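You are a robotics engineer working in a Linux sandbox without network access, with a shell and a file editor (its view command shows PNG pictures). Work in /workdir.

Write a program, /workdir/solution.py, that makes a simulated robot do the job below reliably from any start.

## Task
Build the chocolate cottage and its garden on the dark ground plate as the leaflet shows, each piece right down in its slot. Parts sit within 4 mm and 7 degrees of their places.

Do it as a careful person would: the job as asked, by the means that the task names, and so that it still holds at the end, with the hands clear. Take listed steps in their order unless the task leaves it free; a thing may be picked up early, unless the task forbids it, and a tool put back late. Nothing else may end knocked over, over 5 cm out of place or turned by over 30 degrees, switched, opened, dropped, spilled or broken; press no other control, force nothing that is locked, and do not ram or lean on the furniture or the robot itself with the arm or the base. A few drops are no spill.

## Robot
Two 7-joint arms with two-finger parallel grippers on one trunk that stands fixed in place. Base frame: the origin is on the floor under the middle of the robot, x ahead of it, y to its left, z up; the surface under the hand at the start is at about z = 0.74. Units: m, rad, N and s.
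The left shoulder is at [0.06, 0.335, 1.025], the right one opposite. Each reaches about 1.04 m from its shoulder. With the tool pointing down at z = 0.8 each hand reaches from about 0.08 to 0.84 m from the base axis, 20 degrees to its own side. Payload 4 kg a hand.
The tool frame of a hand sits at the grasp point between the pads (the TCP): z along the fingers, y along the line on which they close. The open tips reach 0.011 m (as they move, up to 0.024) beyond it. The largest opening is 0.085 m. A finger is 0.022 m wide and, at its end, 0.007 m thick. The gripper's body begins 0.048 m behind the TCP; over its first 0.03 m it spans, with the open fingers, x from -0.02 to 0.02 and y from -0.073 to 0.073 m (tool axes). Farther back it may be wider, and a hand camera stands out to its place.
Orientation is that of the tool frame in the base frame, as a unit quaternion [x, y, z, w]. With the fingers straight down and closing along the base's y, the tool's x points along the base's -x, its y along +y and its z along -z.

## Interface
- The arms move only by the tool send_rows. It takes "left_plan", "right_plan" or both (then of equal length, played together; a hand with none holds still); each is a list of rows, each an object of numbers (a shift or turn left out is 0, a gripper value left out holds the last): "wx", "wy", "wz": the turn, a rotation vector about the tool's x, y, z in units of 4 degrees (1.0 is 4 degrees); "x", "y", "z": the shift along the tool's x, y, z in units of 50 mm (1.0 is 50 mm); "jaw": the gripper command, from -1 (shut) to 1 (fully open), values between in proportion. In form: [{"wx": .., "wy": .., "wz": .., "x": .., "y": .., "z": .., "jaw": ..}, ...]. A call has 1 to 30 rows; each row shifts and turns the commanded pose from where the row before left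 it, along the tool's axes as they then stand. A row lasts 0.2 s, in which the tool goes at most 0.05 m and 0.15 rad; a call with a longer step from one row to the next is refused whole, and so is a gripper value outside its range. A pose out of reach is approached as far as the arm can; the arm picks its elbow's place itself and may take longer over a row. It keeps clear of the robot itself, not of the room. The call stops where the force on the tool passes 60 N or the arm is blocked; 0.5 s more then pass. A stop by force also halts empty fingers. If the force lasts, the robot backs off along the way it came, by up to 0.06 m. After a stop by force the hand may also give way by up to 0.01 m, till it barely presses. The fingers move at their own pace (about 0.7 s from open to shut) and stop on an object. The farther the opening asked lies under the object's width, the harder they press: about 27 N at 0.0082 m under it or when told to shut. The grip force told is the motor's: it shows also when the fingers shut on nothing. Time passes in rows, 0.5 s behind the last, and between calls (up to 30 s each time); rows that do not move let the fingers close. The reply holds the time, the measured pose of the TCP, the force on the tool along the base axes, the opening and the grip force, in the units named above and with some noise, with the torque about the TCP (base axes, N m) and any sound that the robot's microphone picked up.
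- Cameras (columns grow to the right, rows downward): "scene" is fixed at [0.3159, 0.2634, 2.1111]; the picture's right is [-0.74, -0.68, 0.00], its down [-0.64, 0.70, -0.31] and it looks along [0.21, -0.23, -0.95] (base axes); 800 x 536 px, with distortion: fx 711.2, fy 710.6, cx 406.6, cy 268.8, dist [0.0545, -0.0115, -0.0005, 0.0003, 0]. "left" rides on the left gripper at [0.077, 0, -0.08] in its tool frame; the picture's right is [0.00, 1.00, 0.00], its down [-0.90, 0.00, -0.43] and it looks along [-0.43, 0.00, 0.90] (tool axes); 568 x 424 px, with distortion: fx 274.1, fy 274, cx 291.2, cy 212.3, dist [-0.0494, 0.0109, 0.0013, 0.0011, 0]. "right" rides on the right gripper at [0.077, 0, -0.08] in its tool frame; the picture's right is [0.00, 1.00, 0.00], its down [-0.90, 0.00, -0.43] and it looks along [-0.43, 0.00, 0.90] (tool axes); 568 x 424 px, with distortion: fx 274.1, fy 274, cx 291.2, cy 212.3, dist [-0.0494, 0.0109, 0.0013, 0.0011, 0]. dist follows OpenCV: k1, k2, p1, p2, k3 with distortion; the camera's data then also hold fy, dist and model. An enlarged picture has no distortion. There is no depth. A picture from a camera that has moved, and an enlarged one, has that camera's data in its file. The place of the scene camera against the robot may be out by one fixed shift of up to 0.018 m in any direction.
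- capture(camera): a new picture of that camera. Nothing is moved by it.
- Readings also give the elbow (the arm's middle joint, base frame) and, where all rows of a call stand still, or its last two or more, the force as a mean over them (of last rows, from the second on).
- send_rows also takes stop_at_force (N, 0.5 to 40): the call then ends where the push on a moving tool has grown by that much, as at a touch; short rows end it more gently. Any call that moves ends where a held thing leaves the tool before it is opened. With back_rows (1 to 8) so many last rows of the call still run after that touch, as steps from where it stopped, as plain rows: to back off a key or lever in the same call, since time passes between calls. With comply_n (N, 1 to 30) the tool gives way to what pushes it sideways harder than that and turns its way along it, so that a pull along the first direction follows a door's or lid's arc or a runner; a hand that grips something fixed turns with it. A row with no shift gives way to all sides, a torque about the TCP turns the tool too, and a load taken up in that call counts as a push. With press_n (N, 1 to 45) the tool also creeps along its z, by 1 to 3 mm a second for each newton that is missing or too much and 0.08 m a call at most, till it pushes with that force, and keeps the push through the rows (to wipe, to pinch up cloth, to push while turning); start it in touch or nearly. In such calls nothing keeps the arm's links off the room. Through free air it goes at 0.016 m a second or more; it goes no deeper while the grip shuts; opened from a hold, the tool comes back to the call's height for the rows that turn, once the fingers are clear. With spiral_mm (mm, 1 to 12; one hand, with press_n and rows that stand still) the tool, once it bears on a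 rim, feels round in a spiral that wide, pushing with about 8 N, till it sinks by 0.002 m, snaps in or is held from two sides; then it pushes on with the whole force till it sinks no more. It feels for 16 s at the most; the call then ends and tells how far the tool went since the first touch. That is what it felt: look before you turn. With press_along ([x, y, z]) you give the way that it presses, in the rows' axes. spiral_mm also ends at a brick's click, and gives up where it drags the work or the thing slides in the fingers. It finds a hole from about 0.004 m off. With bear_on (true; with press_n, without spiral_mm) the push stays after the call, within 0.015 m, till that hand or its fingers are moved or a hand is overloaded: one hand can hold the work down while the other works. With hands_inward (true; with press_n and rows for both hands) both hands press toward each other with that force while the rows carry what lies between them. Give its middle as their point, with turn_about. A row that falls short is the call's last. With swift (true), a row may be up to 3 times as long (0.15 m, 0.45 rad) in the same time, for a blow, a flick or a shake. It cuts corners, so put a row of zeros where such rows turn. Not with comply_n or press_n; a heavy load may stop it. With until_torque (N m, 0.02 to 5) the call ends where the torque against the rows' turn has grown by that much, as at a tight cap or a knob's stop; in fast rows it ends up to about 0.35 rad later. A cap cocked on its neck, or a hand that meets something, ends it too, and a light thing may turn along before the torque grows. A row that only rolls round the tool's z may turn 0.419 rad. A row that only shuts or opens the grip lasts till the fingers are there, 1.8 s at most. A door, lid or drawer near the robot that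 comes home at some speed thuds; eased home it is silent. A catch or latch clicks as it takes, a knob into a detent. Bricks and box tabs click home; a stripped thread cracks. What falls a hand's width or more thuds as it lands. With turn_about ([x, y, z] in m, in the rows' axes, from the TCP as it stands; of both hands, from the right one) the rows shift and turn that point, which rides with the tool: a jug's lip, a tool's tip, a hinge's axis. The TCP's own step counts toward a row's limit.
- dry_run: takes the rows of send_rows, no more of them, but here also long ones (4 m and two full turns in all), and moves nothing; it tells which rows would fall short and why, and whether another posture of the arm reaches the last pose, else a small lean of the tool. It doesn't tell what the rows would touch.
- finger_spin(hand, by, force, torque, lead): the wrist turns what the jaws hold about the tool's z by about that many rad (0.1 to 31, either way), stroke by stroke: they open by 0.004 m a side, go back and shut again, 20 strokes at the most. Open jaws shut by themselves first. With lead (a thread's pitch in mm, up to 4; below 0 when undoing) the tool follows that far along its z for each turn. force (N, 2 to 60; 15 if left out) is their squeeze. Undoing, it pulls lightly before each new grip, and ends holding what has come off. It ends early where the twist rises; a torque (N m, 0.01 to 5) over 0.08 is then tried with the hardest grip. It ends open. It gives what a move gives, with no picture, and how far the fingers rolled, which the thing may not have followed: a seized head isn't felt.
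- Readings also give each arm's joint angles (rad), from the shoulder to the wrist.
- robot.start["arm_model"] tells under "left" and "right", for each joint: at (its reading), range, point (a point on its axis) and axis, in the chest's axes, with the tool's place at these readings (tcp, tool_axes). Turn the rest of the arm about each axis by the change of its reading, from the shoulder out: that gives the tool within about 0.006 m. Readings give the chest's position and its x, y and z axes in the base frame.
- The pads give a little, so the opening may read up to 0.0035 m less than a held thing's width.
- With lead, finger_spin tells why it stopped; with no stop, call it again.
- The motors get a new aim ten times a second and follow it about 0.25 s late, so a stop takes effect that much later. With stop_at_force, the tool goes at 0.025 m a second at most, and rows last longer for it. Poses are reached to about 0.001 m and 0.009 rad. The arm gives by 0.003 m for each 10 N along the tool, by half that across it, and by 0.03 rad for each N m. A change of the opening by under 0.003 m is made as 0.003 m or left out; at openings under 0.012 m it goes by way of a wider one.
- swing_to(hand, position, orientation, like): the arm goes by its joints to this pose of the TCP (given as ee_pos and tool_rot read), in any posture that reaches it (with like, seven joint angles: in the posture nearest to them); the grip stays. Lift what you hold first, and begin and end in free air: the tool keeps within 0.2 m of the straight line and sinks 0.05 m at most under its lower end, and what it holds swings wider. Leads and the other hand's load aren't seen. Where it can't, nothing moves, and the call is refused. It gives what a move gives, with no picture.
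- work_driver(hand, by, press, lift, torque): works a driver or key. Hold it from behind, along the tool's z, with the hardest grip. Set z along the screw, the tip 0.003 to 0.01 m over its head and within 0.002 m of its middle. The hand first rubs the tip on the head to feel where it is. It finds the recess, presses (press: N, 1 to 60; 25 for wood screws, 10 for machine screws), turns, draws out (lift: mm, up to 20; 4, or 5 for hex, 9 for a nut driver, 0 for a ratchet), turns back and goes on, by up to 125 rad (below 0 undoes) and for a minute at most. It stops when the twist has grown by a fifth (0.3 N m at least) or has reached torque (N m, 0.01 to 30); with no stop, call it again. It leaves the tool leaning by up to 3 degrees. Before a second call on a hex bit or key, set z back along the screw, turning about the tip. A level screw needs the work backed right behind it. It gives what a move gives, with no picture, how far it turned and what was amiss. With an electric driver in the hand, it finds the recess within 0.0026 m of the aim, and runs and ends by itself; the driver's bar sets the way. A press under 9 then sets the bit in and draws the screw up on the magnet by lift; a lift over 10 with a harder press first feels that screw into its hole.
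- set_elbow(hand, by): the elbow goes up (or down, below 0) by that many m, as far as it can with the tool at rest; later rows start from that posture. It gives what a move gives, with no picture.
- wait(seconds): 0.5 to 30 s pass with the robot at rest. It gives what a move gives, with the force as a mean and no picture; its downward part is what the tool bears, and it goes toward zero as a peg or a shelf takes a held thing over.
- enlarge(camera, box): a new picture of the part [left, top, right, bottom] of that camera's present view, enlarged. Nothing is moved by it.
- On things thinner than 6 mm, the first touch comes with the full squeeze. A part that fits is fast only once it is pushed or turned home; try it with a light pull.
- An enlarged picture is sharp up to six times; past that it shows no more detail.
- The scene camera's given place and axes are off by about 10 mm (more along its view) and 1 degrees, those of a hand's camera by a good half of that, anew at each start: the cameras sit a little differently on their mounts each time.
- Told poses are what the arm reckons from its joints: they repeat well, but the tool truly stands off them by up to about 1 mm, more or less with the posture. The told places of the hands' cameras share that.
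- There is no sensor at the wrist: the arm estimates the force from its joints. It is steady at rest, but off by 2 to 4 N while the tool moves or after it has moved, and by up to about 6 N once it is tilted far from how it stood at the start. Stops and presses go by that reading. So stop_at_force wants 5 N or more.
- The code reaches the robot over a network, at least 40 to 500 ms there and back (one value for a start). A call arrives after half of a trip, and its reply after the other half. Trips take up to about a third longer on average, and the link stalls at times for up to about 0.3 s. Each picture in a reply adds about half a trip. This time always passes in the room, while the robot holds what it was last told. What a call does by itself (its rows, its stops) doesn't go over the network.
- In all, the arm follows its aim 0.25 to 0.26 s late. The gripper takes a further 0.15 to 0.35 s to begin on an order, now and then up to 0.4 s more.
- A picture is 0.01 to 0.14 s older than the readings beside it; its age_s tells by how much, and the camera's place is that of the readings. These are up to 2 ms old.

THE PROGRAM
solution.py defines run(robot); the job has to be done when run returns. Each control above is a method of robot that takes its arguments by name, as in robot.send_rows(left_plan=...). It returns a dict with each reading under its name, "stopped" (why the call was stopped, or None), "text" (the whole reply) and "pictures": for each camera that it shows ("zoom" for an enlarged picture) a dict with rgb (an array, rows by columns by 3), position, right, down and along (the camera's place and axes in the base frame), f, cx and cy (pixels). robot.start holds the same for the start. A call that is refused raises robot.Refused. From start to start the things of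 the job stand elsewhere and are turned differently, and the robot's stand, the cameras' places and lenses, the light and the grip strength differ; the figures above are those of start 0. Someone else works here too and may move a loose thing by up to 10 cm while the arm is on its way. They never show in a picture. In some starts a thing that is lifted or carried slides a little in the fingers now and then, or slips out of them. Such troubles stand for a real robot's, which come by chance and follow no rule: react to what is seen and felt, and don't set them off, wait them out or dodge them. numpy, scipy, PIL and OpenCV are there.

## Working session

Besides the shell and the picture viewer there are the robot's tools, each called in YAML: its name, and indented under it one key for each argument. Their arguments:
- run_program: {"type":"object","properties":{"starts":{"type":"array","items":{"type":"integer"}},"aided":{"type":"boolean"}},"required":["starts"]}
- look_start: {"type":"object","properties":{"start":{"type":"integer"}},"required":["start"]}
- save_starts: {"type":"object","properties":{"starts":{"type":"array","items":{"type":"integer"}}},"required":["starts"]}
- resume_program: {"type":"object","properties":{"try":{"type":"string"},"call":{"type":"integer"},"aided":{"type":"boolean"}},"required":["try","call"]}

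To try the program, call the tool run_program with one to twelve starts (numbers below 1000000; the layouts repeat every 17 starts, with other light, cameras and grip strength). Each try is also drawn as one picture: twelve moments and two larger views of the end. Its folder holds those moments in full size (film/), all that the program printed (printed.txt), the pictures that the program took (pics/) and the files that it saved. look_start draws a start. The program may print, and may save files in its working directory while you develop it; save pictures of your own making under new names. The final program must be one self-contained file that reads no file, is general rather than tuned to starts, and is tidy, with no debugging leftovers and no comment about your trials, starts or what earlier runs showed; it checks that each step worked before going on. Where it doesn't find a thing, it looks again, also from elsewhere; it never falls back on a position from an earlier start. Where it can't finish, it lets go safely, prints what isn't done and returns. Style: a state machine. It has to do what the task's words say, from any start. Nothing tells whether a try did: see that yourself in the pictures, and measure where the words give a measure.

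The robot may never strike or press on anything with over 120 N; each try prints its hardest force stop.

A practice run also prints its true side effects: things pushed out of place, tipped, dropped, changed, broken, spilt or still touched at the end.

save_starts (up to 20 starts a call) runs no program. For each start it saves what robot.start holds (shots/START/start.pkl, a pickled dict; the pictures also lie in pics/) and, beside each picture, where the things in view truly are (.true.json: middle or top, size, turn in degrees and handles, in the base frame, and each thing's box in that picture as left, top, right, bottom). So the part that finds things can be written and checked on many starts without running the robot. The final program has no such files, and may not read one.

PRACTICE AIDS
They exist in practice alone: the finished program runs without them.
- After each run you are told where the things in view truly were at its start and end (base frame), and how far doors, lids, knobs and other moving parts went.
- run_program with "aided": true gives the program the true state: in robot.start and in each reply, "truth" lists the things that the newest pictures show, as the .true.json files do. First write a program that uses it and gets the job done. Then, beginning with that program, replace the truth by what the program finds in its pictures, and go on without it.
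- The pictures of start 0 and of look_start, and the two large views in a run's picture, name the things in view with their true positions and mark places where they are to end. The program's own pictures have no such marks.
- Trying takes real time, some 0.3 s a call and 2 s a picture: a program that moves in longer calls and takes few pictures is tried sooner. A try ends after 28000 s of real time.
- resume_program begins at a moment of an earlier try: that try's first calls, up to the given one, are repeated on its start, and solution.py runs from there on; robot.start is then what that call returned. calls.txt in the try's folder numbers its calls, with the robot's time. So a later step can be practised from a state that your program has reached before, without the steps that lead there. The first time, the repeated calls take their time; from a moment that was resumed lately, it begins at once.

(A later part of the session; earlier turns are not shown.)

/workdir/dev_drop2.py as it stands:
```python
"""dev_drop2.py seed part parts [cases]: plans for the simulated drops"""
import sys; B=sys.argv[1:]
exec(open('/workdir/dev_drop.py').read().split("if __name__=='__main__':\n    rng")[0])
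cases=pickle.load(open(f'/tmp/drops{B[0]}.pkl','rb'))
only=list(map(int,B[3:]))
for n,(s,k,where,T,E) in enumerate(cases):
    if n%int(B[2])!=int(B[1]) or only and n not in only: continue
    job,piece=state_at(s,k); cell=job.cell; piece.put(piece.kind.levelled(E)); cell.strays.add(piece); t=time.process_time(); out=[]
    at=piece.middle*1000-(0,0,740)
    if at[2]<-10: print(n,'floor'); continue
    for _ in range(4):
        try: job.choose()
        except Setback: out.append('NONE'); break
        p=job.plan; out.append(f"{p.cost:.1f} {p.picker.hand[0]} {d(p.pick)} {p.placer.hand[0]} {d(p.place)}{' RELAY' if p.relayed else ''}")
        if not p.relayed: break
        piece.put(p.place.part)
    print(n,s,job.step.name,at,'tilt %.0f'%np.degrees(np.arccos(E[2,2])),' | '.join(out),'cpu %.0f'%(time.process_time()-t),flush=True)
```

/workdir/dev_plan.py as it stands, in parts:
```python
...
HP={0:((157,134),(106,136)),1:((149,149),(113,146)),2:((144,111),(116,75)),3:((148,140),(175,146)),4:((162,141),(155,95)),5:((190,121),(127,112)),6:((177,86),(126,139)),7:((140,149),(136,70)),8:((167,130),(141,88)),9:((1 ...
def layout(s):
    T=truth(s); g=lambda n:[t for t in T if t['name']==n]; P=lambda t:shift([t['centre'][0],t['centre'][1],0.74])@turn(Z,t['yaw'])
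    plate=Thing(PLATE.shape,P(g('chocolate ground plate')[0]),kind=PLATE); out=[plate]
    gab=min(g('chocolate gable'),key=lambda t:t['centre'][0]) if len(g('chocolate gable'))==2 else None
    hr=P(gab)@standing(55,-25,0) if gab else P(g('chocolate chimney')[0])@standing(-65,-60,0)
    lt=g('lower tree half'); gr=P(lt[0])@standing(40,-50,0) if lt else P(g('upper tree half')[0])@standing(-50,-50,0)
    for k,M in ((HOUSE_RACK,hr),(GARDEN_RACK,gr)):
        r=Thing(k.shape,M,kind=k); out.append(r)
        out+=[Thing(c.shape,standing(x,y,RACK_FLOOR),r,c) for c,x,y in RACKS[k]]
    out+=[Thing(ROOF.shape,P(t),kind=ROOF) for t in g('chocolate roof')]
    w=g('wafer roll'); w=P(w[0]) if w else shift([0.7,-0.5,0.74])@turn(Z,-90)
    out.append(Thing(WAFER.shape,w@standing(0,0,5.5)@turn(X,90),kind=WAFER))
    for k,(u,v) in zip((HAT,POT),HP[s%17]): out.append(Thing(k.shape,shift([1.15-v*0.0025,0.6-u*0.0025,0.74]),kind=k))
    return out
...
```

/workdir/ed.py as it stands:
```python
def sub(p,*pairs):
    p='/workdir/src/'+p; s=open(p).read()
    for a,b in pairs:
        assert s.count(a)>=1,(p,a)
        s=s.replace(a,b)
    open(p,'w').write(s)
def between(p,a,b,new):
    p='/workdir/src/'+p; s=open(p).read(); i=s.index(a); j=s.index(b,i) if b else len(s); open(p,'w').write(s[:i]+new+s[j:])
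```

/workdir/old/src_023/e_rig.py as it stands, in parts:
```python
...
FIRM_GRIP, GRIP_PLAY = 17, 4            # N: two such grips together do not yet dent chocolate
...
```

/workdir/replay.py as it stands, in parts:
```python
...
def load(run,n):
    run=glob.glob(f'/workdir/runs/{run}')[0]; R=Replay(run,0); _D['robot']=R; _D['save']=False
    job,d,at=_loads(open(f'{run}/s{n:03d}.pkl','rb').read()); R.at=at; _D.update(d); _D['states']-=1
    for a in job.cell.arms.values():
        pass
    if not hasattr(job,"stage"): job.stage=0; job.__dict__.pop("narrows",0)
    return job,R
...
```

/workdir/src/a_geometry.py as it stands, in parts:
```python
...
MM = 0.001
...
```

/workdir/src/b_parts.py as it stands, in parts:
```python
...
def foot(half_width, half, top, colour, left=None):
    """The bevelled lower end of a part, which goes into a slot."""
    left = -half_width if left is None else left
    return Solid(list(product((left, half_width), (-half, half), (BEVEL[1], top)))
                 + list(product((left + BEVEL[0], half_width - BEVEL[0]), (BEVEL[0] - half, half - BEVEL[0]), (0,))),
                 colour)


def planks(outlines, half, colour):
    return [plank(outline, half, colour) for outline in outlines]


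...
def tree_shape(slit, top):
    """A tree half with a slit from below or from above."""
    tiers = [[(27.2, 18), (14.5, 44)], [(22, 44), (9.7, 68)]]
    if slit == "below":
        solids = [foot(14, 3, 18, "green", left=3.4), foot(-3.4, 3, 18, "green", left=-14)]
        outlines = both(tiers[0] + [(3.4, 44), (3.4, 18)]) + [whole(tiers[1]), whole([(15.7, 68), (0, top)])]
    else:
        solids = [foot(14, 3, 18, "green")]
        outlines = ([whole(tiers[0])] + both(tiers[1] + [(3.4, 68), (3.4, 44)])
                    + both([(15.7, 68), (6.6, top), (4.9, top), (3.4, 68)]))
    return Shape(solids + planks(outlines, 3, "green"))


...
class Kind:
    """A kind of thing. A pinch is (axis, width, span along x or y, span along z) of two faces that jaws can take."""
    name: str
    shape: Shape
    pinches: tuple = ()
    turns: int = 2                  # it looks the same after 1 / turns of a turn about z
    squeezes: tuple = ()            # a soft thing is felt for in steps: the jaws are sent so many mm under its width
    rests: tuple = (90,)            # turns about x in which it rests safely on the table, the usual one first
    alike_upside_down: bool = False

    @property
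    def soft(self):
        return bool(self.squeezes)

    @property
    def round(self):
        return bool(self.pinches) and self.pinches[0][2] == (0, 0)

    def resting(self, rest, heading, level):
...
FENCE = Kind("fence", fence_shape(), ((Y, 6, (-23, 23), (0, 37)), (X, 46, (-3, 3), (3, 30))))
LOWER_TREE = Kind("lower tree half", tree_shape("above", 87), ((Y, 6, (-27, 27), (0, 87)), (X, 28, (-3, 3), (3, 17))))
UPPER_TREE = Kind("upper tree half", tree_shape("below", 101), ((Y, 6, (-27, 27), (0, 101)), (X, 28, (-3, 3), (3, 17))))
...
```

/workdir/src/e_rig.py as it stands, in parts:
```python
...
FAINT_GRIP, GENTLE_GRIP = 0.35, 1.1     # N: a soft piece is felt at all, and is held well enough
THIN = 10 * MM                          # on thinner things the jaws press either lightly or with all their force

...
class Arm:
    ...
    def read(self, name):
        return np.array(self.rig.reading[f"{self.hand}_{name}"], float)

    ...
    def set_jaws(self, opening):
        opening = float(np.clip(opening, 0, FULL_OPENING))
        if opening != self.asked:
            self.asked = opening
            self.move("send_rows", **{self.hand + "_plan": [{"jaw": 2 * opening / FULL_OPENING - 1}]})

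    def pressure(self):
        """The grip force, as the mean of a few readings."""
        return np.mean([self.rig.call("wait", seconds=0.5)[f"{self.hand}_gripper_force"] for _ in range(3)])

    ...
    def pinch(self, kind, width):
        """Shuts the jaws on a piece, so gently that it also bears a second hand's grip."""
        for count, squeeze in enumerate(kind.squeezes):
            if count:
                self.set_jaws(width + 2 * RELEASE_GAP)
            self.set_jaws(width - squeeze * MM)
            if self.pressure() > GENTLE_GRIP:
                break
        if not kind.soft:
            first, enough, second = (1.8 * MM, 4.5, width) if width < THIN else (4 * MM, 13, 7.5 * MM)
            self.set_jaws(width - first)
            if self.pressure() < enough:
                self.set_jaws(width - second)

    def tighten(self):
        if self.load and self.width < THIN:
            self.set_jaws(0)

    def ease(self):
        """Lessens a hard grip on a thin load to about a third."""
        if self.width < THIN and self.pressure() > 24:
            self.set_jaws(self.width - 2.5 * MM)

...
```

run_program:
  starts: [41,46]
  aided: true

```text
start 41: the program ran to its end; ended at 316 s after 167 calls; force stops 0; side effects: none; picture: runs/025_start41/film.png
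truly, at the start (base frame, m): chocolate ground plate middle [0.674, -0.057, 0.748], turned -90.0 degrees; chocolate gable middle [0.694, 0.29, 0.792], turned -89.0 degrees; chocolate gable middle [0.644, 0.289, 0.792], turned -89.0 degrees; chocolate side wall middle [0.594, 0.289, 0.775], turned -89.0 degrees; chocolate side wall middle [0.544, 0.288, 0.775], turned -89.0 degrees; pink chocolate door middle [0.546, 0.168, 0.77], turned -89.0 degrees; chocolate chimney middle [0.681, 0.17, 0.799], turned -89.0 degrees; toadstool stalk middle [0.611, 0.169, 0.76], turned -89.0 degrees; lower tree half middle [0.668, -0.336, 0.787], turned -99.0 degrees; upper tree half middle [0.654, -0.425, 0.794], turned -99.0 degrees; chocolate fence middle [0.619, -0.328, 0.762], turned -99.0 degrees; chocolate fence middle [0.605, -0.417, 0.762], turned -99.0 degrees; chocolate fence middle [0.569, -0.321, 0.762], turned -99.0 degrees; chocolate roof middle [0.786, -0.275, 0.749], turned -77.0 degrees; chocolate roof middle [0.807, -0.376, 0.749], turned -103.0 degrees; wafer roll middle [0.822, -0.474, 0.745], turned -115.0 degrees
truly, at the end (base frame, m): chocolate ground plate middle [0.674, -0.057, 0.748], turned -90.0 degrees; chocolate gable middle [0.694, 0.29, 0.792], turned -89.0 degrees; chocolate gable middle [0.644, 0.289, 0.792], turned -89.0 degrees; chocolate side wall middle [0.594, 0.289, 0.775], turned -89.0 degrees; chocolate side wall middle [0.544, 0.288, 0.775], turned -89.0 degrees; pink chocolate door middle [0.546, 0.168, 0.77], turned -89.0 degrees; chocolate chimney middle [0.681, 0.17, 0.799], turned -89.0 degrees; toadstool stalk middle [0.611, 0.169, 0.76], turned -89.0 degrees; lower tree half middle [0.7, 0.029, 0.791], turned -90.0 degrees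; upper tree half middle [0.654, -0.425, 0.794], turned -99.0 degrees; chocolate fence middle [0.619, -0.328, 0.762], turned -99.0 degrees; chocolate fence middle [0.605, -0.417, 0.762], turned -99.0 degrees; chocolate fence middle [0.601, -0.017, 0.766], turned -90.0 degrees; chocolate roof middle [0.786, -0.275, 0.749], turned -77.0 degrees; chocolate roof middle [0.807, -0.376, 0.749], turned -103.0 degrees; wafer roll middle [0.822, -0.474, 0.745], turned -115.0 degrees
fence 4.6: 6.1 8/8N | 4.3: 6.1 8/8N | 4.0: 6.1 42/42N | 3.7: 6.1 42/42N | 4.6: 6.1 8/8N | 4.3: 6.1 8/7N | 4.0: 6.1 42/42N | 3.7: 6.1 42/42N | 4.6: 6.1 8/8N | 4.3: 6.1 8/8N | 4.0: 6.1 41/42N | 3.7: 6.1 43/42N | 4.6: 6.1 8/8N | 4.3: 6.1 8/8N | 4.0: 6.1 42/42N | 3.7: 6.1 42/42N
The middle fence is in its place.
lower 4.6: 5.4 6/6N | 4.6: 5.4 8/7N | 4.3: 5.4 8/8N | 4.3: 5.4 8/8N | 4.6: 5.4 8/7N
The lower tree half is in its place.
END t 315.0 calls 167 pics 43 cpu 18

start 46: the program ran to its end; ended at 302 s after 174 calls; force stops 0; side effects: none; picture: runs/025_start46/film.png
truly, at the start (base frame, m): chocolate ground plate middle [0.669, -0.032, 0.748], turned -95.0 degrees; chocolate gable middle [0.764, 0.335, 0.792], turned -96.0 degrees; chocolate gable middle [0.714, 0.34, 0.792], turned -96.0 degrees; chocolate side wall middle [0.665, 0.346, 0.775], turned -96.0 degrees; chocolate side wall middle [0.615, 0.352, 0.775], turned -96.0 degrees; pink chocolate door middle [0.601, 0.232, 0.77], turned -96.0 degrees; chocolate chimney middle [0.736, 0.217, 0.799], turned -96.0 degrees; toadstool stalk middle [0.666, 0.225, 0.76], turned -96.0 degrees; lower tree half middle [0.66, -0.302, 0.787], turned -83.0 degrees; upper tree half middle [0.671, -0.392, 0.794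], turned -83.0 degrees; chocolate fence middle [0.61, -0.309, 0.762], turned -83.0 degrees; chocolate fence middle [0.621, -0.398, 0.762], turned -83.0 degrees; chocolate fence middle [0.561, -0.315, 0.762], turned -83.0 degrees; chocolate roof middle [0.821, -0.244, 0.749], turned -103.0 degrees; chocolate roof middle [0.79, -0.338, 0.749], turned -93.0 degrees; wafer roll middle [0.663, -0.498, 0.745], turned -83.0 degrees
truly, at the end (base frame, m): chocolate ground plate middle [0.669, -0.032, 0.748], turned -95.0 degrees; chocolate gable middle [0.764, 0.335, 0.792], turned -96.0 degrees; chocolate gable middle [0.714, 0.34, 0.792], turned -96.0 degrees; chocolate side wall middle [0.665, 0.346, 0.775], turned -96.0 degrees; chocolate side wall middle [0.615, 0.352, 0.775], turned -96.0 degrees; pink chocolate door middle [0.601, 0.232, 0.77], turned -96.0 degrees; chocolate chimney middle [0.736, 0.217, 0.799], turned -96.0 degrees; toadstool stalk middle [0.666, 0.225, 0.76], turned -96.0 degrees; lower tree half middle [0.702, 0.052, 0.791], turned -95.0 degrees; upper tree half middle [0.671, -0.392, 0.794], turned -83.0 degrees; chocolate fence middle [0.61, -0.309, 0.762], turned -83.0 degrees; chocolate fence middle [0.621, -0.398, 0.762], turned -83.0 degrees; chocolate fence middle [0.599, 0.014, 0.766], turned -95.0 degrees; chocolate roof middle [0.821, -0.244, 0.749], turned -103.0 degrees; chocolate roof middle [0.79, -0.338, 0.749], turned -93.0 degrees; wafer roll middle [0.663, -0.498, 0.745], turned -83.0 degrees
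fence 4.6: 6.0 3/3N | 4.3: 6.0 5/5N | 4.0: 6.0 5/5N | 3.7: 6.0 26/25N | 4.6: 6.0 5/4N | 4.3: 6.0 5/5N | 4.0: 6.0 5/5N | 3.7: 6.0 26/25N | 4.6: 6.0 5/4N | 4.3: 6.0 5/5N | 4.0: 6.0 4/5N | 3.7: 6.0 26/25N | 4.6: 6.0 5/5N | 4.3: 6.0 5/5N | 4.0: 6.0 5/5N | 3.7: 6.0 26/26N
The middle fence is in its place.
lower 4.6: 6.0 3/3N | 4.6: 5.5 5/4N | 4.3: 5.5 5/5N | 4.3: 5.5 4/4N | 4.6: 5.5 5/4N
The lower tree half is in its place.
END t 301.7 calls 174 pics 46 cpu 26
```

```bash
cd /workdir
python3 - <<'E'
exec(open('/workdir/ed.py').read())
sub('e_rig.py',('''            first, enough, second = (1.8 * MM, 4.5, width) if width < THIN else (4 * MM, 13, 7.5 * MM)
            self.set_jaws(width - first)
            if self.pressure() < enough:
                self.set_jaws(width - second)
''','''            self.set_jaws(width - (1.5 * MM if width < THIN else 4 * MM))
            if self.pressure() < (LIGHT_GRIP if width < THIN or kind.yielding else FIRM_GRIP):
                self.set_jaws(0 if width < THIN else width - 7.5 * MM)
'''),("if self.load and self.width < THIN:","if self.load and self.width < THIN and not self.load.kind.yielding:"),
("self.pressure() > 24:","self.pressure() > HARD_GRIP:"),
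("THIN = 10 * MM ","LIGHT_GRIP, FIRM_GRIP, HARD_GRIP = 4.5, 13, 27\nTHIN = 10 * MM "))
sub('b_parts.py',("    alike_upside_down: bool = False\n","    alike_upside_down: bool = False\n    yielding: bool = False          # a hard grip would flatten it\n"),
("(X, 28, (-3, 3), (3, 17))))","(X, 28, (-3, 3), (3, 17))), yielding=True)"),
('foot(14, 3, 18, "green"','foot(14, 2.85, 18, "green"'),('foot(-3.4, 3, 18','foot(-3.4, 2.85, 18'),('planks(outlines, 3, "green")','planks(outlines, 2.85, "green")'))
E
sed -i 's/^def layout(s):/HOUSE_RACK,GARDEN_RACK=RACKS\ndef layout(s):/' dev_plan.py; ls /tmp/drops1.pkl
(OMP_NUM_THREADS=1 python3 dev_drop2.py 1 0 2 17 30 35 40 42 77 111 114 130 131 148 162 3 88 > /tmp/a.txt 2>&1 &) ; OMP_NUM_THREADS=1 timeout 500 python3 dev_drop2.py 1 1 2 17 30 35 40 42 77 111 114 130 131 148 162 3 88; sleep 20; cat /tmp/a.txt
```

```text
/tmp/drops1.pkl
3 16 left wall [683.74 331.07  16.04] tilt 90 15.9 l w63 t0 b0 l w63 t0 b0 RELAY | 16.0 l w63 t0 b0 l w63 t0 b0 RELAY | 16.0 l w63 t0 b0 l w63 t0 b0 RELAY | 16.0 l w63 t0 b0 l w63 t0 b0 RELAY cpu 167
17 14 back gable [795.23 119.16  12.44] tilt 92 NONE cpu 5
35 13 front gable [810.55 161.07   4.  ] tilt 90 NONE cpu 1
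77 15 wafer roll [ 810.8  -464.83    5.45] tilt 90 NONE cpu 7
111 11 wafer roll [ 699.64 -116.95   22.45] tilt 90 NONE cpu 7
131 10 toadstool hat [720.27 -13.46  26.25] tilt 0 NONE cpu 13
30 15 upper tree half [ 718.97 -160.47   67.26] tilt 9 NONE cpu 4
40 15 right roof [ 736.88 -123.29   99.59] tilt 60 NONE cpu 4
42 10 chimney top [1211.77   14.36    8.92] tilt 90 NONE cpu 13
88 0 left wall [642.61 319.06  16.01] tilt 90 16.0 l w63 t0 b0 l w63 t0 b0 RELAY | 16.2 l w63 t0 b0 l w63 t0 b0 RELAY | 16.2 l w63 t0 b0 l w63 t0 b0 RELAY | 16.2 l w63 t0 b0 l w63 t0 b0 RELAY cpu 178
114 5 toadstool hat [646.17 -94.91  37.26] tilt 61 NONE cpu 20
```

```bash
cd /workdir; for f in runs/01[678]_start*/log.txt runs/023_start4[2-8]/log.txt; do awk -v f=${f:5:11} '/^== /{st=$3; nm=$0; sub(/.*\[/,"",nm); sub(/\].*/,"",nm)} /SETBACK/ && (/slipped/ || /leaves/ || /left the/ || /not seen in/) {print f, st, nm, "|", substr(prev,1,60)} /send_|swing/{prev=$0}' $f; done | sed -E 's/ +/ /g'; for f in runs/018_start*/log.txt runs/023_start4[1-8]/log.txt; do echo -n "${f:5:11}:$(grep -c 'SEAT' $f) "; done
```

```text
016_start2/ CARRY left roof | 324 swing l n0 [514.6 127.2 959.5] F [ 1. 2. -0.] open 
016_start6/ PICK left wall | 182 send_ l n2 [611.7 326.4 889.1] F [-1. 3. -1.] open 
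016_start8/ PICK right roof | 274 send_ r n3 [ 741.4 -290.1 876.2] F [1. 0. 0.] open 
016_start8/ PICK lower tree half | 496 send_ r n4 [ 649.5 -312.8 862.9] F [-0. -2. 2.] op
018_start25 PICK right fence | 735 send_ r n2 [ 602.6 -408.9 852.8] F [-2. -2. 1.] op
018_start26 CARRY right roof | 297 swing l n0 [653.7 -61.2 917.4] F [ 2. 2. -2.] open 
018_start26 PICK left roof | 364 send_ r n2 [ 845.9 -355.9 836.6] F [-2. 1. 0.] op
018_start28 CARRY wafer roll | 572 swing l n0 [663.1 80.2 982.9] F [-2. -2. 1.] open 
018_start29 CARRY left wall | 187 swing l n0 [676. 293.8 942.6] F [-1. -2. 1.] open 
018_start29 CARRY right fence | 782 swing r n0 [ 627.2 -367.3 840.9] F [ 1. -1. -0.] op
023_start48 PICK right wall | 145 send_ l n3 [595.7 283.2 895.5] F [-1. 2. -2.] open 
023_start48 PICK left roof | 606 send_ r n4 [ 671.5 -471.8 792.2] F [-0. 1. -3.] op
018_start25:17 018_start26:17 018_start27:17 018_start28:9 018_start29:17 018_start30:17 018_start31:17 018_start32:17 023_start41:13 023_start42:13 023_start43:17 023_start44:8 023_start45:17 023_start46:17 023_start47:11 023_start48:17 
```

```bash
cd /workdir; ls; wc -l src/*.py; cat build.py; cat dev_log.py
```

```text
build.py
cal0.pkl
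crop.py
dev_cal.py
dev_core.py
dev_drop.py
dev_drop2.py
dev_find.py
dev_hunts.py
dev_hunts2.py
dev_ident.py
dev_inject.py
dev_log.py
dev_m1.py
dev_m2.py
dev_m3.py
dev_m4.py
dev_pad.py
dev_plan.py
dev_plan2.py
dev_rect.py
dev_route.py
ed.py
exp1.py
exp2.py
exp3.py
exp_head.py
hunts
lg.py
lib0.py
mont.py
old
pics
rect.py
replay.py
runs
shots
sm.py
solution.py
src
start0
tl.py
truth.py
v
vw.py
   307 src/a_geometry.py
   278 src/b_parts.py
    95 src/c_arm.py
   212 src/d_vision.py
   102 src/d_vision2.py
   129 src/d_vision3.py
   228 src/e_rig.py
   254 src/f_plan.py
   107 src/f_plan2.py
   149 src/g_route.py
   377 src/h_cell.py
   378 src/i_job.py
  2616 total
"""build.py [extra files...]: concatenates src/*.py (+ dev trailers) into solution.py"""
import sys,glob
text=''.join(open(f).read() for f in sorted(glob.glob('/workdir/src/*.py')))
for f in sys.argv[1:]: text+='\n\n'+open(f).read()
open('/workdir/solution.py','w').write(text); print(len(text.splitlines()),'lines')
# ---- development trailer: logs, state pickles
import pickle, time, io, base64, traceback, os
np.set_printoptions(precision=2, suppress=True, linewidth=200)
HOUSE_RACK, GARDEN_RACK = RACKS
_KINDS = {k.name: k for k in list(globals().values()) if isinstance(k, Kind)}
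_SHAPES = {**{k.name: k.shape for k in _KINDS.values()}, "table": TABLE}
_STEPS = leaflet_steps()
_D = dict(calls=0, pics=0, states=0, replies=[], robot=None, out=None, t=0.0, save=True)
STOP_AT, RESUME = None, None


def log(*a):
    line_ = " ".join(str(v) for v in a)
    if _D["out"]:
        _D["out"].write(line_ + "\n"); _D["out"].flush()
    else:
        print(line_)


class _Pk(pickle.Pickler):
    def persistent_id(self, o):
        if isinstance(o, Kind): return ("kind", o.name)
        if isinstance(o, Step): return ("step", o.name)
        if isinstance(o, State): return ("state", o.name)
        if isinstance(o, Shape): return ("shape", [n for n, s in _SHAPES.items() if s is o][0])
        if isinstance(o, type) and o.__name__ in globals() and globals()[o.__name__] is o and o.__module__ == Job.__module__: return ("class", o.__name__)
        if o is _D["robot"]: return ("robot", 0)
        if isinstance(o, np.ndarray) and o.ndim == 3 and o.size > 100000: return ("none", 0)


class _Un(pickle.Unpickler):
    def persistent_load(self, p):
        k, n = p
        return dict(kind=lambda: _KINDS[n], shape=lambda: _SHAPES[n], robot=lambda: _D["robot"], none=lambda: None, state=lambda: State[n],
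                    step=lambda: [s for s in _STEPS if s.name == n][0], **{"class": lambda: globals()[n]})[k]()


def _dumps(o):
    f = io.BytesIO(); _Pk(f).dump(o); return f.getvalue()


def _loads(b):
    return _Un(io.BytesIO(b)).load()


_call = Rig.call
def _logged_call(self, control, **a):
    try:
        r = _call(self, control, **a)
    except Refusal as e:
        log("   REFUSED", str(e)[:230]); _D["replies"].append((control, str(e))); raise
    _D["calls"] += 1
    slim = {k: v for k, v in r.items() if k != "pictures"}
    slim["pictures"] = {c: {**{k: v for k, v in p.items() if k != "rgb"}, "index": _D["pics"]} for c, p in r.get("pictures", {}).items()}
    _D["pics"] += len(slim["pictures"]); _D["replies"].append((control, slim)); _D["t"] = r.get("time_s", _D["t"])
    if "truth" in r and r["truth"]: _D["truth"] = r["truth"]
    if control in ("send_rows", "swing_to"):
        h = a.get("hand") or ("left" if "left_plan" in a else "right"); rows = a.get(h + "_plan", [])
        snd = [l for l in r["text"].splitlines() if "sound" in l.lower() or "heard" in l.lower()]
        log(f"   {_D['calls']} {control[:5]} {h[0]} n{len(rows)}", "jaw" if rows and "jaw" in rows[0] else "", np.array(r[h + "_ee_pos"]) * 1000, "F", np.round(r[h + "_force"]), "open", round(r[h + "_opening"] * 1000, 1),
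            r[h + "_gripper_force"], "t", round(_D["t"]), ("STOP " + str(r["stopped"])[:150]) if r["stopped"] else "", *snd,
            ("dq %.2f" % np.abs(np.array(r[h + "_joint angles"]) - a["like"]).max()) if "like" in a else "")
    return r
Rig.call = _logged_call

_agreement = agreement
def agreement(views, traced, plain=True):
    r = _agreement(views, traced, plain)
    if not plain: return r
    if not (_D.get("quiet") and r[0] > 0.7): log(f"      agree {traced[0].kind.name} {r[0]:.2f} n{r[1]} pic{_D['pics']}", *[np.round(v.station.change / np.repeat([MM, DEG], 3), 1) for v in views if len(traced) > 1 or not traced[0].kind.pinches])
    if "hook" in _D: _D["hook"](views, traced, r)
    return r

_measure = Job.measure
def _logged_measure(self, wide=False):
    _measure(self, wide)
    seat, h, stray = self.offset(); p = self.plan.piece; u = np.repeat([MM, DEG], 3)
    log(f"    MEASURE h {h / MM:.1f} stray {stray / MM:.2f} off", untwist(inv(seat) @ p.pose) / u, "inhand", untwist(p.local @ self.plan.place.grip) / u, "plate", untwist(self.cell.plate.pose)[[0, 1, 5]] / u[[0, 1, 5]])
Job.measure = _logged_measure


def _pose_text(t):
    T = t.pose
    return f"{t.kind.name} {np.round(t.middle * 1000, 1)} yaw {np.degrees(np.arctan2(T[1, 0], T[0, 0])):.1f} tilt {np.degrees(np.arccos(np.clip(T[2, 2], -1, 1))):.1f}"


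def _wrap(state):
    name = state.name.lower(); method = getattr(Job, name)
    def wrapped(self):
        _D["states"] += 1; n = _D["states"]; t0 = time.process_time()
        if _D["save"]:
            open(f"s{n:03d}.pkl", "wb").write(_dumps((self, {k: _D[k] for k in ("calls", "pics", "states")}, len(_D["replies"]))))
        log(f"== {n} {state.name} [{self.todo[0].name if self.todo else ''}] call {_D['calls']} t {_D['t']:.0f} cpu {t0:.0f}")
        if STOP_AT and STOP_AT(self): return State.DONE
        try:
            nxt = method(self)
        except Setback as e:
            log("  SETBACK", e); raise
        finally:
            if _D["save"]: pickle.dump(_D["replies"], open("replies.pkl", "wb"))
        if state is State.SURVEY:
            for t in self.cell.things:
                if t.parent is None or t in self.cell.strays: log("   ", _pose_text(t))
            log("    level", self.cell.level, *[untwist(inv(a.nominal) @ a.mount.local) / np.repeat([MM, DEG], 3) for a in self.cell.arms.values()])
        if state is State.CHOOSE and nxt in (State.LOCATE, State.CARRY, State.HAND_OVER, State.SET_DOWN):
            p = self.plan; d = lambda w: "-" if w is None else "w%.0f tilt %.0f back %.0f rise %.0f" % (w.width / MM, np.degrees(np.arccos(-(w.part @ w.grip)[2, 2])), w.back / MM, w.rise / MM)
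            log(f"    PLAN {p.cost:.1f} {p.picker.hand} {d(p.pick)} -> {p.placer.hand} {d(p.place)} {'RELAY %s' % np.round(p.place.part[:2, 3] * 1000) if p.relayed else ''}{'MEET %s' % np.round(p.meeting.part[:3, 3] * 1000) if p.meeting else ''} cpu {time.process_time() - t0:.1f}")
        if state in (State.LOCATE, State.CHECK):
            p = self.plan.piece; log("    AT", _pose_text(p))
            if state is State.CHECK:
                st = self.step
                log("    SEAT", st.name, untwist(inv(p.kind.nearest(self.cell.plate.pose @ st.seat, p.pose)) @ p.pose) / np.repeat([MM, DEG], 3))
            for t in _D.get("truth", []):
                if np.linalg.norm(np.array(t["centre"]) - p.middle) < 0.012: log("    TRUE", t["name"], np.array(t["centre"]) * 1000, t["yaw"], t["tilt"])
        return nxt
    setattr(Job, name, wrapped)
for _s in State:
    if _s is not State.DONE: _wrap(_s)


def run(robot):
    _D["robot"], _D["out"] = robot, open("log.txt", "w")
    if RESUME:
        job, d, _ = _loads(base64.b64decode(RESUME)); _D.update(calls=d["calls"], states=d["states"] - 1)
        if "left_ee_pos" in robot.start: job.cell.rig.reading = robot.start
    else:
        job = Job(robot); job.steps = _STEPS; job.step = _STEPS[0]
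    _D['job'] = job
    try:
        job.run()
    except Exception:
        log(traceback.format_exc()); print(traceback.format_exc()[-900:])
    print("END t", _D["t"], "calls", _D["calls"], "pics", _D["pics"], "cpu", round(time.process_time()))
```

```bash
cd /workdir; cat src/i_job.py
```

```text
# ---------------------------------------------------------------- the job

GATE = 2.5 * MM                 # a piece is lined up this far over a gap that it has to enter
IN_LINE = 0.6 * MM
PUSHES = ((7, 1.3 * MM), (12, 2.5 * MM))        # force, and how near to its goal it has to bring the piece
NUDGES = np.array([(0, 0), (0, 0), (0, 0), (0, 1), (0, -1), (1, 0), (-1, 0), (1, 1), (-1, -1), (1, -1), (-1, 1)]) * 0.8 * MM
TRIES = 30                      # so often it may choose anew or recover before it gives up, unless it gets further


class State(Enum):
    SURVEY = auto()
    CHOOSE = auto()
    LOCATE = auto()
    PICK = auto()
    HAND_OVER = auto()
    SET_DOWN = auto()
    CARRY = auto()
    ALIGN = auto()
    INSERT = auto()
    RELEASE = auto()
    CHECK = auto()
    INSPECT = auto()
    RECOVER = auto()
    GIVE_UP = auto()
    DONE = auto()


class Job:
    """The state machine: each state is the method of its name, and gives the next state."""

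    def __init__(self, robot):
        self.cell, self.steps = Cell(robot), leaflet_steps()
        self.state, self.failed, self.tries, self.fewest = State.SURVEY, None, 0, len(self.steps)
        self.step, self.plan, self.stage, self.pecks = self.steps[0], None, 0, 0

    def run(self):
        while self.state is not State.DONE:
            self.tries += self.state in (State.CHOOSE, State.RECOVER)
            self.state = self.state if self.tries <= TRIES else State.GIVE_UP
            try:
                self.state = getattr(self, self.state.name.lower())()
            except Setback as setback:
                print(f"Setback in {self.state.name}: {setback}")
                self.state, self.failed = State.RECOVER, self.state

    def seated(self, step):
        """The piece that sits in the step's seat, if there is one."""
        seat = self.cell.plate.pose @ step.seat
        pieces = [thing for thing in self.cell.family(self.cell.plate) if thing.kind is step.kind]
        return next((piece for piece in pieces if step.kind.sits_at(piece.pose, seat)), None)

    @property
    def todo(self):
        return [step for step in self.steps if not self.seated(step)]

    @property
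    def seat(self):
        """Where the piece of this step is let go."""
        return raised(self.cell.plate.pose @ self.step.seat, self.step.let_go * MM)

    @property
    def narrows(self):
        """The heights of the gaps that the piece has yet to enter."""
        return [height * MM for height in self.step.narrows[self.stage:]]

    @property
    def onward(self):
        """The state in which the plan goes on with the piece in a hand."""
        return State.HAND_OVER if self.plan.meeting else State.SET_DOWN if self.plan.relayed else State.CARRY

    # ------------------------------------------------------------ finding and choosing

    def survey(self):
        cell = self.cell
        if cell.doubt == MOUNT_DOUBT:
            cell.search([cell.plate])
            cell.calibrate()
        cell.search([thing for thing in cell.missing if thing not in cell.strays])
        for piece in [thing for thing in cell.missing if thing in cell.strays]:
            cell.hunt(piece)
        return State.CHOOSE

    def choose(self):
        cell, todo = self.cell, self.todo
        if cell.missing:
            return State.SURVEY
        if not todo:
            return State.INSPECT
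        held, placed = [arm.load for arm in cell.arms.values() if arm.load], [self.seated(step) for step in self.steps]
        self.step = next((step for step in todo if held and step.kind is held[0].kind), todo[0])
        spare = sorted((t for t in cell.things if t.kind is self.step.kind and t not in placed), key=lambda t: t.middle[0])
        for least in LEAST_ROOMS:
            self.plan = None
            for piece in held or [thing for thing in spare if thing in cell.strays] or spare:
                if price(self.plan) > GOOD_COST:
                    self.plan = cheapest([self.plan, Planner(cell, piece, self.seat, least).plan()])
            if self.plan:
                return State.LOCATE if self.plan.pick else self.onward
        raise Setback(f"no grip takes the {self.step.name} to its place")

    def locate(self):
        """Looks at the piece from right above its grip."""
        cell, piece, arm, way = self.cell, self.plan.piece, self.plan.picker, self.plan.pick
        tool, root = way.tool(piece.kind, piece.pose), piece.chain[0]
        hover = raised(tool @ shift(-0.045 * Z), way.rise)
        if arm.model.spare_reach(hover) < 0.012:
            hover = raised(tool @ shift(-way.back * Z), way.rise)
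        arm.set_jaws(FULL_OPENING)
        if not cell.router(arm).arms_are_apart(way.posture, [tool, raised(tool, way.rise), hover]):
            cell.park(cell.other(arm))
        cell.travel(arm, hover, way.posture)
        view = cell.look(arm, halo(piece.shape, piece.pose, 0.02 if root is piece else 0.05))
        if cell.register([view], root, 4) < (0.5 if root in cell.strays else SURE):
            cell.lose(root)
            raise Setback(f"the {root.kind.name} is not where it was")
        if root is not piece and agreement([view], [piece])[0] < 0.65 and not cell.recheck(piece, piece.pose, [view]):
            raise Setback(f"the {piece.kind.name} is not where it was")
        distance, angle = gap(tool, way.tool(piece.kind, piece.pose))
        stayed = gap(arm.tool, hover)[0] < 5 * MM
        return State.PICK if stayed and distance < 8 * MM and angle < 6 * DEG else State.CHOOSE

    # ------------------------------------------------------------ taking

    def pick(self):
        piece, arm, way = self.plan.piece, self.plan.picker, self.plan.pick
        tool = way.tool(piece.kind, piece.pose)
        off = tool @ shift(-way.back * Z)
        arm.set_jaws(way.width + 2 * PICK_GAP)
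        arm.go(raised(off, way.rise))
        arm.way_out = way.back, tool[2, 3] + way.rise
        arm.go(raised(off, 0.04 * (not way.back)), pace=4 * MM, stop_at_force=10)
        view = self.cell.look(arm, halo(piece.shape, piece.pose, 0.02))
        fit([view], [view.station], self.cell.family(piece.chain[0]))
        share, count = agreement([view], [piece])
        if share < 0.35 and count > 15:
            self.cell.lose(piece.chain[0])
            raise Setback(f"the {piece.kind.name} is no longer where it was")
        arm.go(raised(off, 0.012 * (not way.back)), tool, pace=4 * MM, stop_at_force=10)
        arm.settle(tool)
        arm.grip(piece, way)
        arm.tighten()
        arm.withdraw()
        return self.onward

    def hand_over(self):
        cell, plan = self.cell, self.plan
        piece, giver, taker, way, meet = plan.piece, plan.picker, plan.placer, plan.place, plan.meeting
        taker.set_jaws(FULL_OPENING)
        cell.travel(giver, meet.part @ meet.grips[giver.hand], meet.postures[giver.hand][-1])
        offered = piece.kind.nearest(piece.pose, meet.part)
        piece.put(offered, giver.station)
        giver.note_grip()
        if not cell.reach(taker, offered @ way.grip @ shift(-PASS_BACK * Z), meet.postures[taker.hand][0], 3 * MM):
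            raise Setback("the hands find no way to meet")
        views = [cell.look(arm, halo(piece.shape, piece.pose, 0.02)) for arm in (giver, taker)]
        self.find_in_hand(giver, views, [view.station for view in views], [])
        tool = taker.told(piece.pose @ way.grip)
        distance, angle = gap(offered @ way.grip, piece.pose @ way.grip)
        grips, widths = {giver.hand: inv(piece.local), taker.hand: way.grip}, {giver.hand: giver.width, taker.hand: way.width}
        if distance > 0.02 or angle > 10 * DEG or not hands_fit(piece.kind, grips, widths, least=MM):
            return State.CHOOSE
        taker.set_jaws(way.width + 2 * PICK_GAP)
        taker.go(tool @ shift(-0.045 * Z))
        taker.way_out = PASS_BACK, 0
        taker.go(tool, pace=4 * MM, stop_at_force=10)
        taker.settle(tool)
        giver.ease()
        taker.grip(piece, way)
        taker.way_out, giver.way_out = None, taker.way_out
        giver.let_go(PICK_GAP)
        taker.tighten()
        giver.withdraw()
        plan.picker, plan.pick, plan.meeting = taker, None, None
        return State.CARRY

    @staticmethod
    def find_in_hand(arm, views, frames, others):
        """Finds the held piece's pose in the hand, together with the frames that place the other things."""
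        piece = arm.load
        slid = refind(views, piece, arm.slips) > arm.slips[0][0]
        fit(views, frames + [piece], others + [piece], searches=0)
        share, count = agreement(views, [piece])
        if share < 0.25 and count > 20:
            raise Setback(f"the {piece.kind.name} is not seen in the hand")
        seen = share > 0.75 and count > 20
        if seen or slid:
            arm.slips = SLIPS[not seen:]
            arm.note_grip()

    # ------------------------------------------------------------ placing

    def can_leave(self, part, gap_):
        """Whether the hand, holding the piece as it now does, can leave it at this pose."""
        arm, way = self.plan.placer, self.plan.place
        tool, things = part @ inv(arm.load.local), self.cell.things + [self.cell.table]
        distance, angle = gap(tool, part @ way.grip)
        room = clearance(hand_at(way.width + 2 * gap_).skin, tool, things, 2 * MM)[0]
        return room > -0.5 * MM and arm.model.spare_reach(tool) > 0.004 and distance < 0.025 and angle < 15 * DEG

    def set_down(self):
        """Leaves the piece on the table, to be gripped anew."""
        cell, piece, arm, way = self.cell, self.plan.piece, self.plan.placer, self.plan.place
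        cell.travel(arm, raised(way.part @ way.grip, way.rise), way.posture)
        self.find_in_hand(arm, [cell.look(arm, halo(piece.shape, piece.pose, 0.02))], [], [])
        if not self.can_leave(way.part, PICK_GAP):
            return State.CHOOSE
        arm.way_out = way.back, (way.part @ way.grip)[2, 3] + way.rise
        arm.set_down(way.part @ inv(piece.local))
        piece.put(way.part)
        cell.strays.add(piece)
        arm.withdraw()
        return State.CHOOSE

    def carry(self):
        cell, piece, arm, way = self.cell, self.plan.piece, self.plan.placer, self.plan.place
        part = piece.kind.nearest(self.seat, way.part)
        tool = part @ inv(piece.local)
        cell.travel(arm, raised(tool, way.rise), way.posture)
        self.stage, self.pecks = 0, 0
        cell.other(arm).set_jaws(FULL_OPENING)
        path = [tool, raised(tool, way.rise / 2), raised(tool @ shift(-way.back * Z), way.rise)]
        cell.watch(arm, raised(part, self.narrows[-1] + GATE), path)
        arm.way_out = way.back, arm.tool[2, 3]
        self.measure(wide=True)
        return State.ALIGN

    def measure(self, wide=False):
        """Finds the plate and the held piece with both cameras."""
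        cell, piece, arm = self.cell, self.plan.piece, self.plan.placer
        around = np.vstack([halo(piece.shape, piece.pose, 0.015), halo(piece.shape, self.seat, 0.04)])
        views = [cell.look(each, around) for each in (arm, cell.other(arm))]
        cell.find_plate(views, 4 if wide else 1.5)
        self.find_in_hand(arm, views, [cell.plate] + [view.station for view in views], cell.family(cell.plate))

    def offset(self):
        """The seat that the held piece is meant for, its height over it, and how far its lower edge strays from it."""
        piece, seats = self.plan.piece, self.step.slants[self.stage:] + (self.step.seat,)
        seat = piece.kind.nearest(self.cell.plate.pose @ seats[0], piece.pose)
        if piece.kind.turns == ROUND:
            seat = pose(aimed(Z, piece.pose[:3, 0]), seat[:3, 3])
        seat = shift(np.r_[NUDGES[self.pecks], 0] @ self.cell.plate.pose[:3, :3].T) @ seat
        errors = piece.corners - apply(seat, piece.shape.corners)
        heights = apply(seat, piece.shape.corners)[:, 2] - seat[2, 3]
        stray = np.linalg.norm(errors[:, :2], axis=1) / (1 + np.maximum(heights - self.narrows[0], 0) / 0.03)
        return seat, errors[:, 2].mean(), stray.max()

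    def align(self):
        """Lines the piece up over the next gap."""
        piece, arm, gate = self.plan.piece, self.plan.placer, self.narrows[0] + GATE
        for attempt in range(6):
            if not self.can_leave(piece.kind.nearest(self.seat, self.plan.place.part), RELEASE_GAP):
                arm.withdraw()
                return State.CHOOSE
            seat, height, stray = self.offset()
            if abs(height - gate) < 1.5 * MM and stray < (IN_LINE + 0.15 * MM * attempt) * self.step.leeway:
                return State.INSERT
            level = blend(piece.pose, raised(seat, height), 1 if stray > 2 * MM else 0.7)
            target = arm.told(raised(level, gate - height) @ inv(piece.local))
            if height > gate + 6 * MM:
                arm.go(raised(target, height - gate), pace=5 * MM)
                arm.go(target, pace=4 * MM, stop_at_force=10)
                arm.settle(target)
            else:
                arm.go(*[raised(arm.tool, gate - height)] * bool(height < gate - MM), target, pace=3 * MM)
            self.measure()
        raise Setback(f"the {self.step.name} does not come in line")

    def insert(self):
        """Lowers the piece through the gap; where it stands on the rim, it is lined up anew."""
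        arm, narrow = self.plan.placer, self.narrows[0]
        goal = self.narrows[1] + GATE if len(self.narrows) > 1 else self.step.let_go * MM
        for force, home in PUSHES:
            drop = self.offset()[1] - (goal or -1.5 * MM)
            arm.follow(line(arm.tool, raised(arm.tool, -drop), 2 * MM), stop_at_force=force)
            self.measure()
            _, height, stray = self.offset()
            if height < goal + home:
                self.stage, self.pecks = self.stage + 1, 0
                return State.ALIGN if self.narrows else State.RELEASE
            if height > narrow - 2.5 * MM or stray > 1.5 * MM * self.step.leeway:
                break
        self.pecks += 1
        if self.pecks == len(NUDGES):
            raise Setback(f"the {self.step.name} does not go in")
        return State.ALIGN

    def release(self):
        piece, arm = self.plan.piece, self.plan.placer
        piece.put(raised(piece.pose, -self.step.let_go * MM), self.cell.plate)
        arm.let_go(RELEASE_GAP)
        arm.withdraw()
        return State.CHECK

    def check(self):
        """Makes sure of the piece just placed, and of the earlier ones that show beside it."""
        cell, piece, arm = self.cell, self.plan.piece, self.plan.placer
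        arm.set_jaws(FULL_OPENING)
        views = [cell.look(each, halo(piece.shape, piece.pose, 0.04)) for each in (arm, cell.other(arm))]
        cell.register(views, cell.plate, 2, without=piece)
        if not cell.recheck(piece, cell.plate.pose @ self.step.seat, views):
            raise Setback(f"the {self.step.name} is not in its place")
        print(f"The {self.step.name} is in its place.")
        cell.strays.discard(piece)
        cell.review(views, [thing for thing in cell.family(cell.plate) if thing is not piece])
        if len(self.todo) < self.fewest:
            self.tries, self.fewest = 0, len(self.todo)
        for each in cell.arms.values():
            each.model.shunned.clear()
        return State.CHOOSE

    # ------------------------------------------------------------ ending

    def inspect(self):
        """Looks the finished work over from four sides, and takes the hands away."""
        cell, views = self.cell, []
        for arm in cell.arms.values():
            for azimuth in (5, 80):
                if cell.face(arm, cell.plate.middle + 0.04 * Z, 0.28, 38, azimuth):
                    views.append(cell.look(arm, np.vstack([thing.corners for thing in cell.family(cell.plate)])))
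            cell.park(arm)
        cell.find_plate(views, 4)
        for step in self.steps:
            piece = self.seated(step)
            if not (piece and cell.recheck(piece, cell.plate.pose @ step.seat, views)):
                raise Setback(f"the {step.name} is not in its place")
        for arm in cell.arms.values():
            cell.park(arm)
        print("The cottage and its garden are built.")
        return State.DONE

    def recover(self):
        """Notes what was lost, or else which postures did not serve, and takes the hands out of narrow places."""
        cell = self.cell
        for arm in cell.arms.values():
            arm.slips = SLIPS[1:]
            if arm.load and not arm.holds():
                cell.lose(arm.load, astray=True)
                arm.load = None
        for arm, posture in () if cell.missing else self.postures_tried():
            arm.model.shunned.append(posture)
        if self.failed is State.PICK and self.plan.piece in cell.things:
            cell.lose(self.plan.piece, astray=True)
        for arm in cell.arms.values():
            arm.tighten()
            arm.withdraw()
            if arm.load and self.failed is State.CHOOSE:
                cell.lay_down(arm)
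        return State.CHOOSE

    def postures_tried(self):
        plan = self.plan
        if self.failed in (State.LOCATE, State.PICK):
            return [(plan.picker, plan.pick.posture)]
        if self.failed is State.HAND_OVER and plan.meeting:
            return [(self.cell.arms[hand], track[0]) for hand, track in plan.meeting.postures.items()]
        if self.failed in (State.SET_DOWN, State.CARRY, State.ALIGN, State.INSERT):
            watcher = self.cell.other(plan.placer)
            return [(plan.placer, plan.place.posture), (watcher, watcher.joints)]
        return []

    def give_up(self):
        """Lays down what the hands hold, and takes them away."""
        for arm in self.cell.arms.values():
            try:
                arm.withdraw()
                if arm.load and arm.holds():
                    self.cell.lay_down(arm)
                self.cell.park(arm)
            except Setback as setback:
                print(f"The {arm.hand} hand stays where it is: {setback}")
        print("Not done: " + (", ".join(step.name for step in self.todo) or "the last look at the finished work"))
        return State.DONE


def run(robot):
    Job(robot).run()
```

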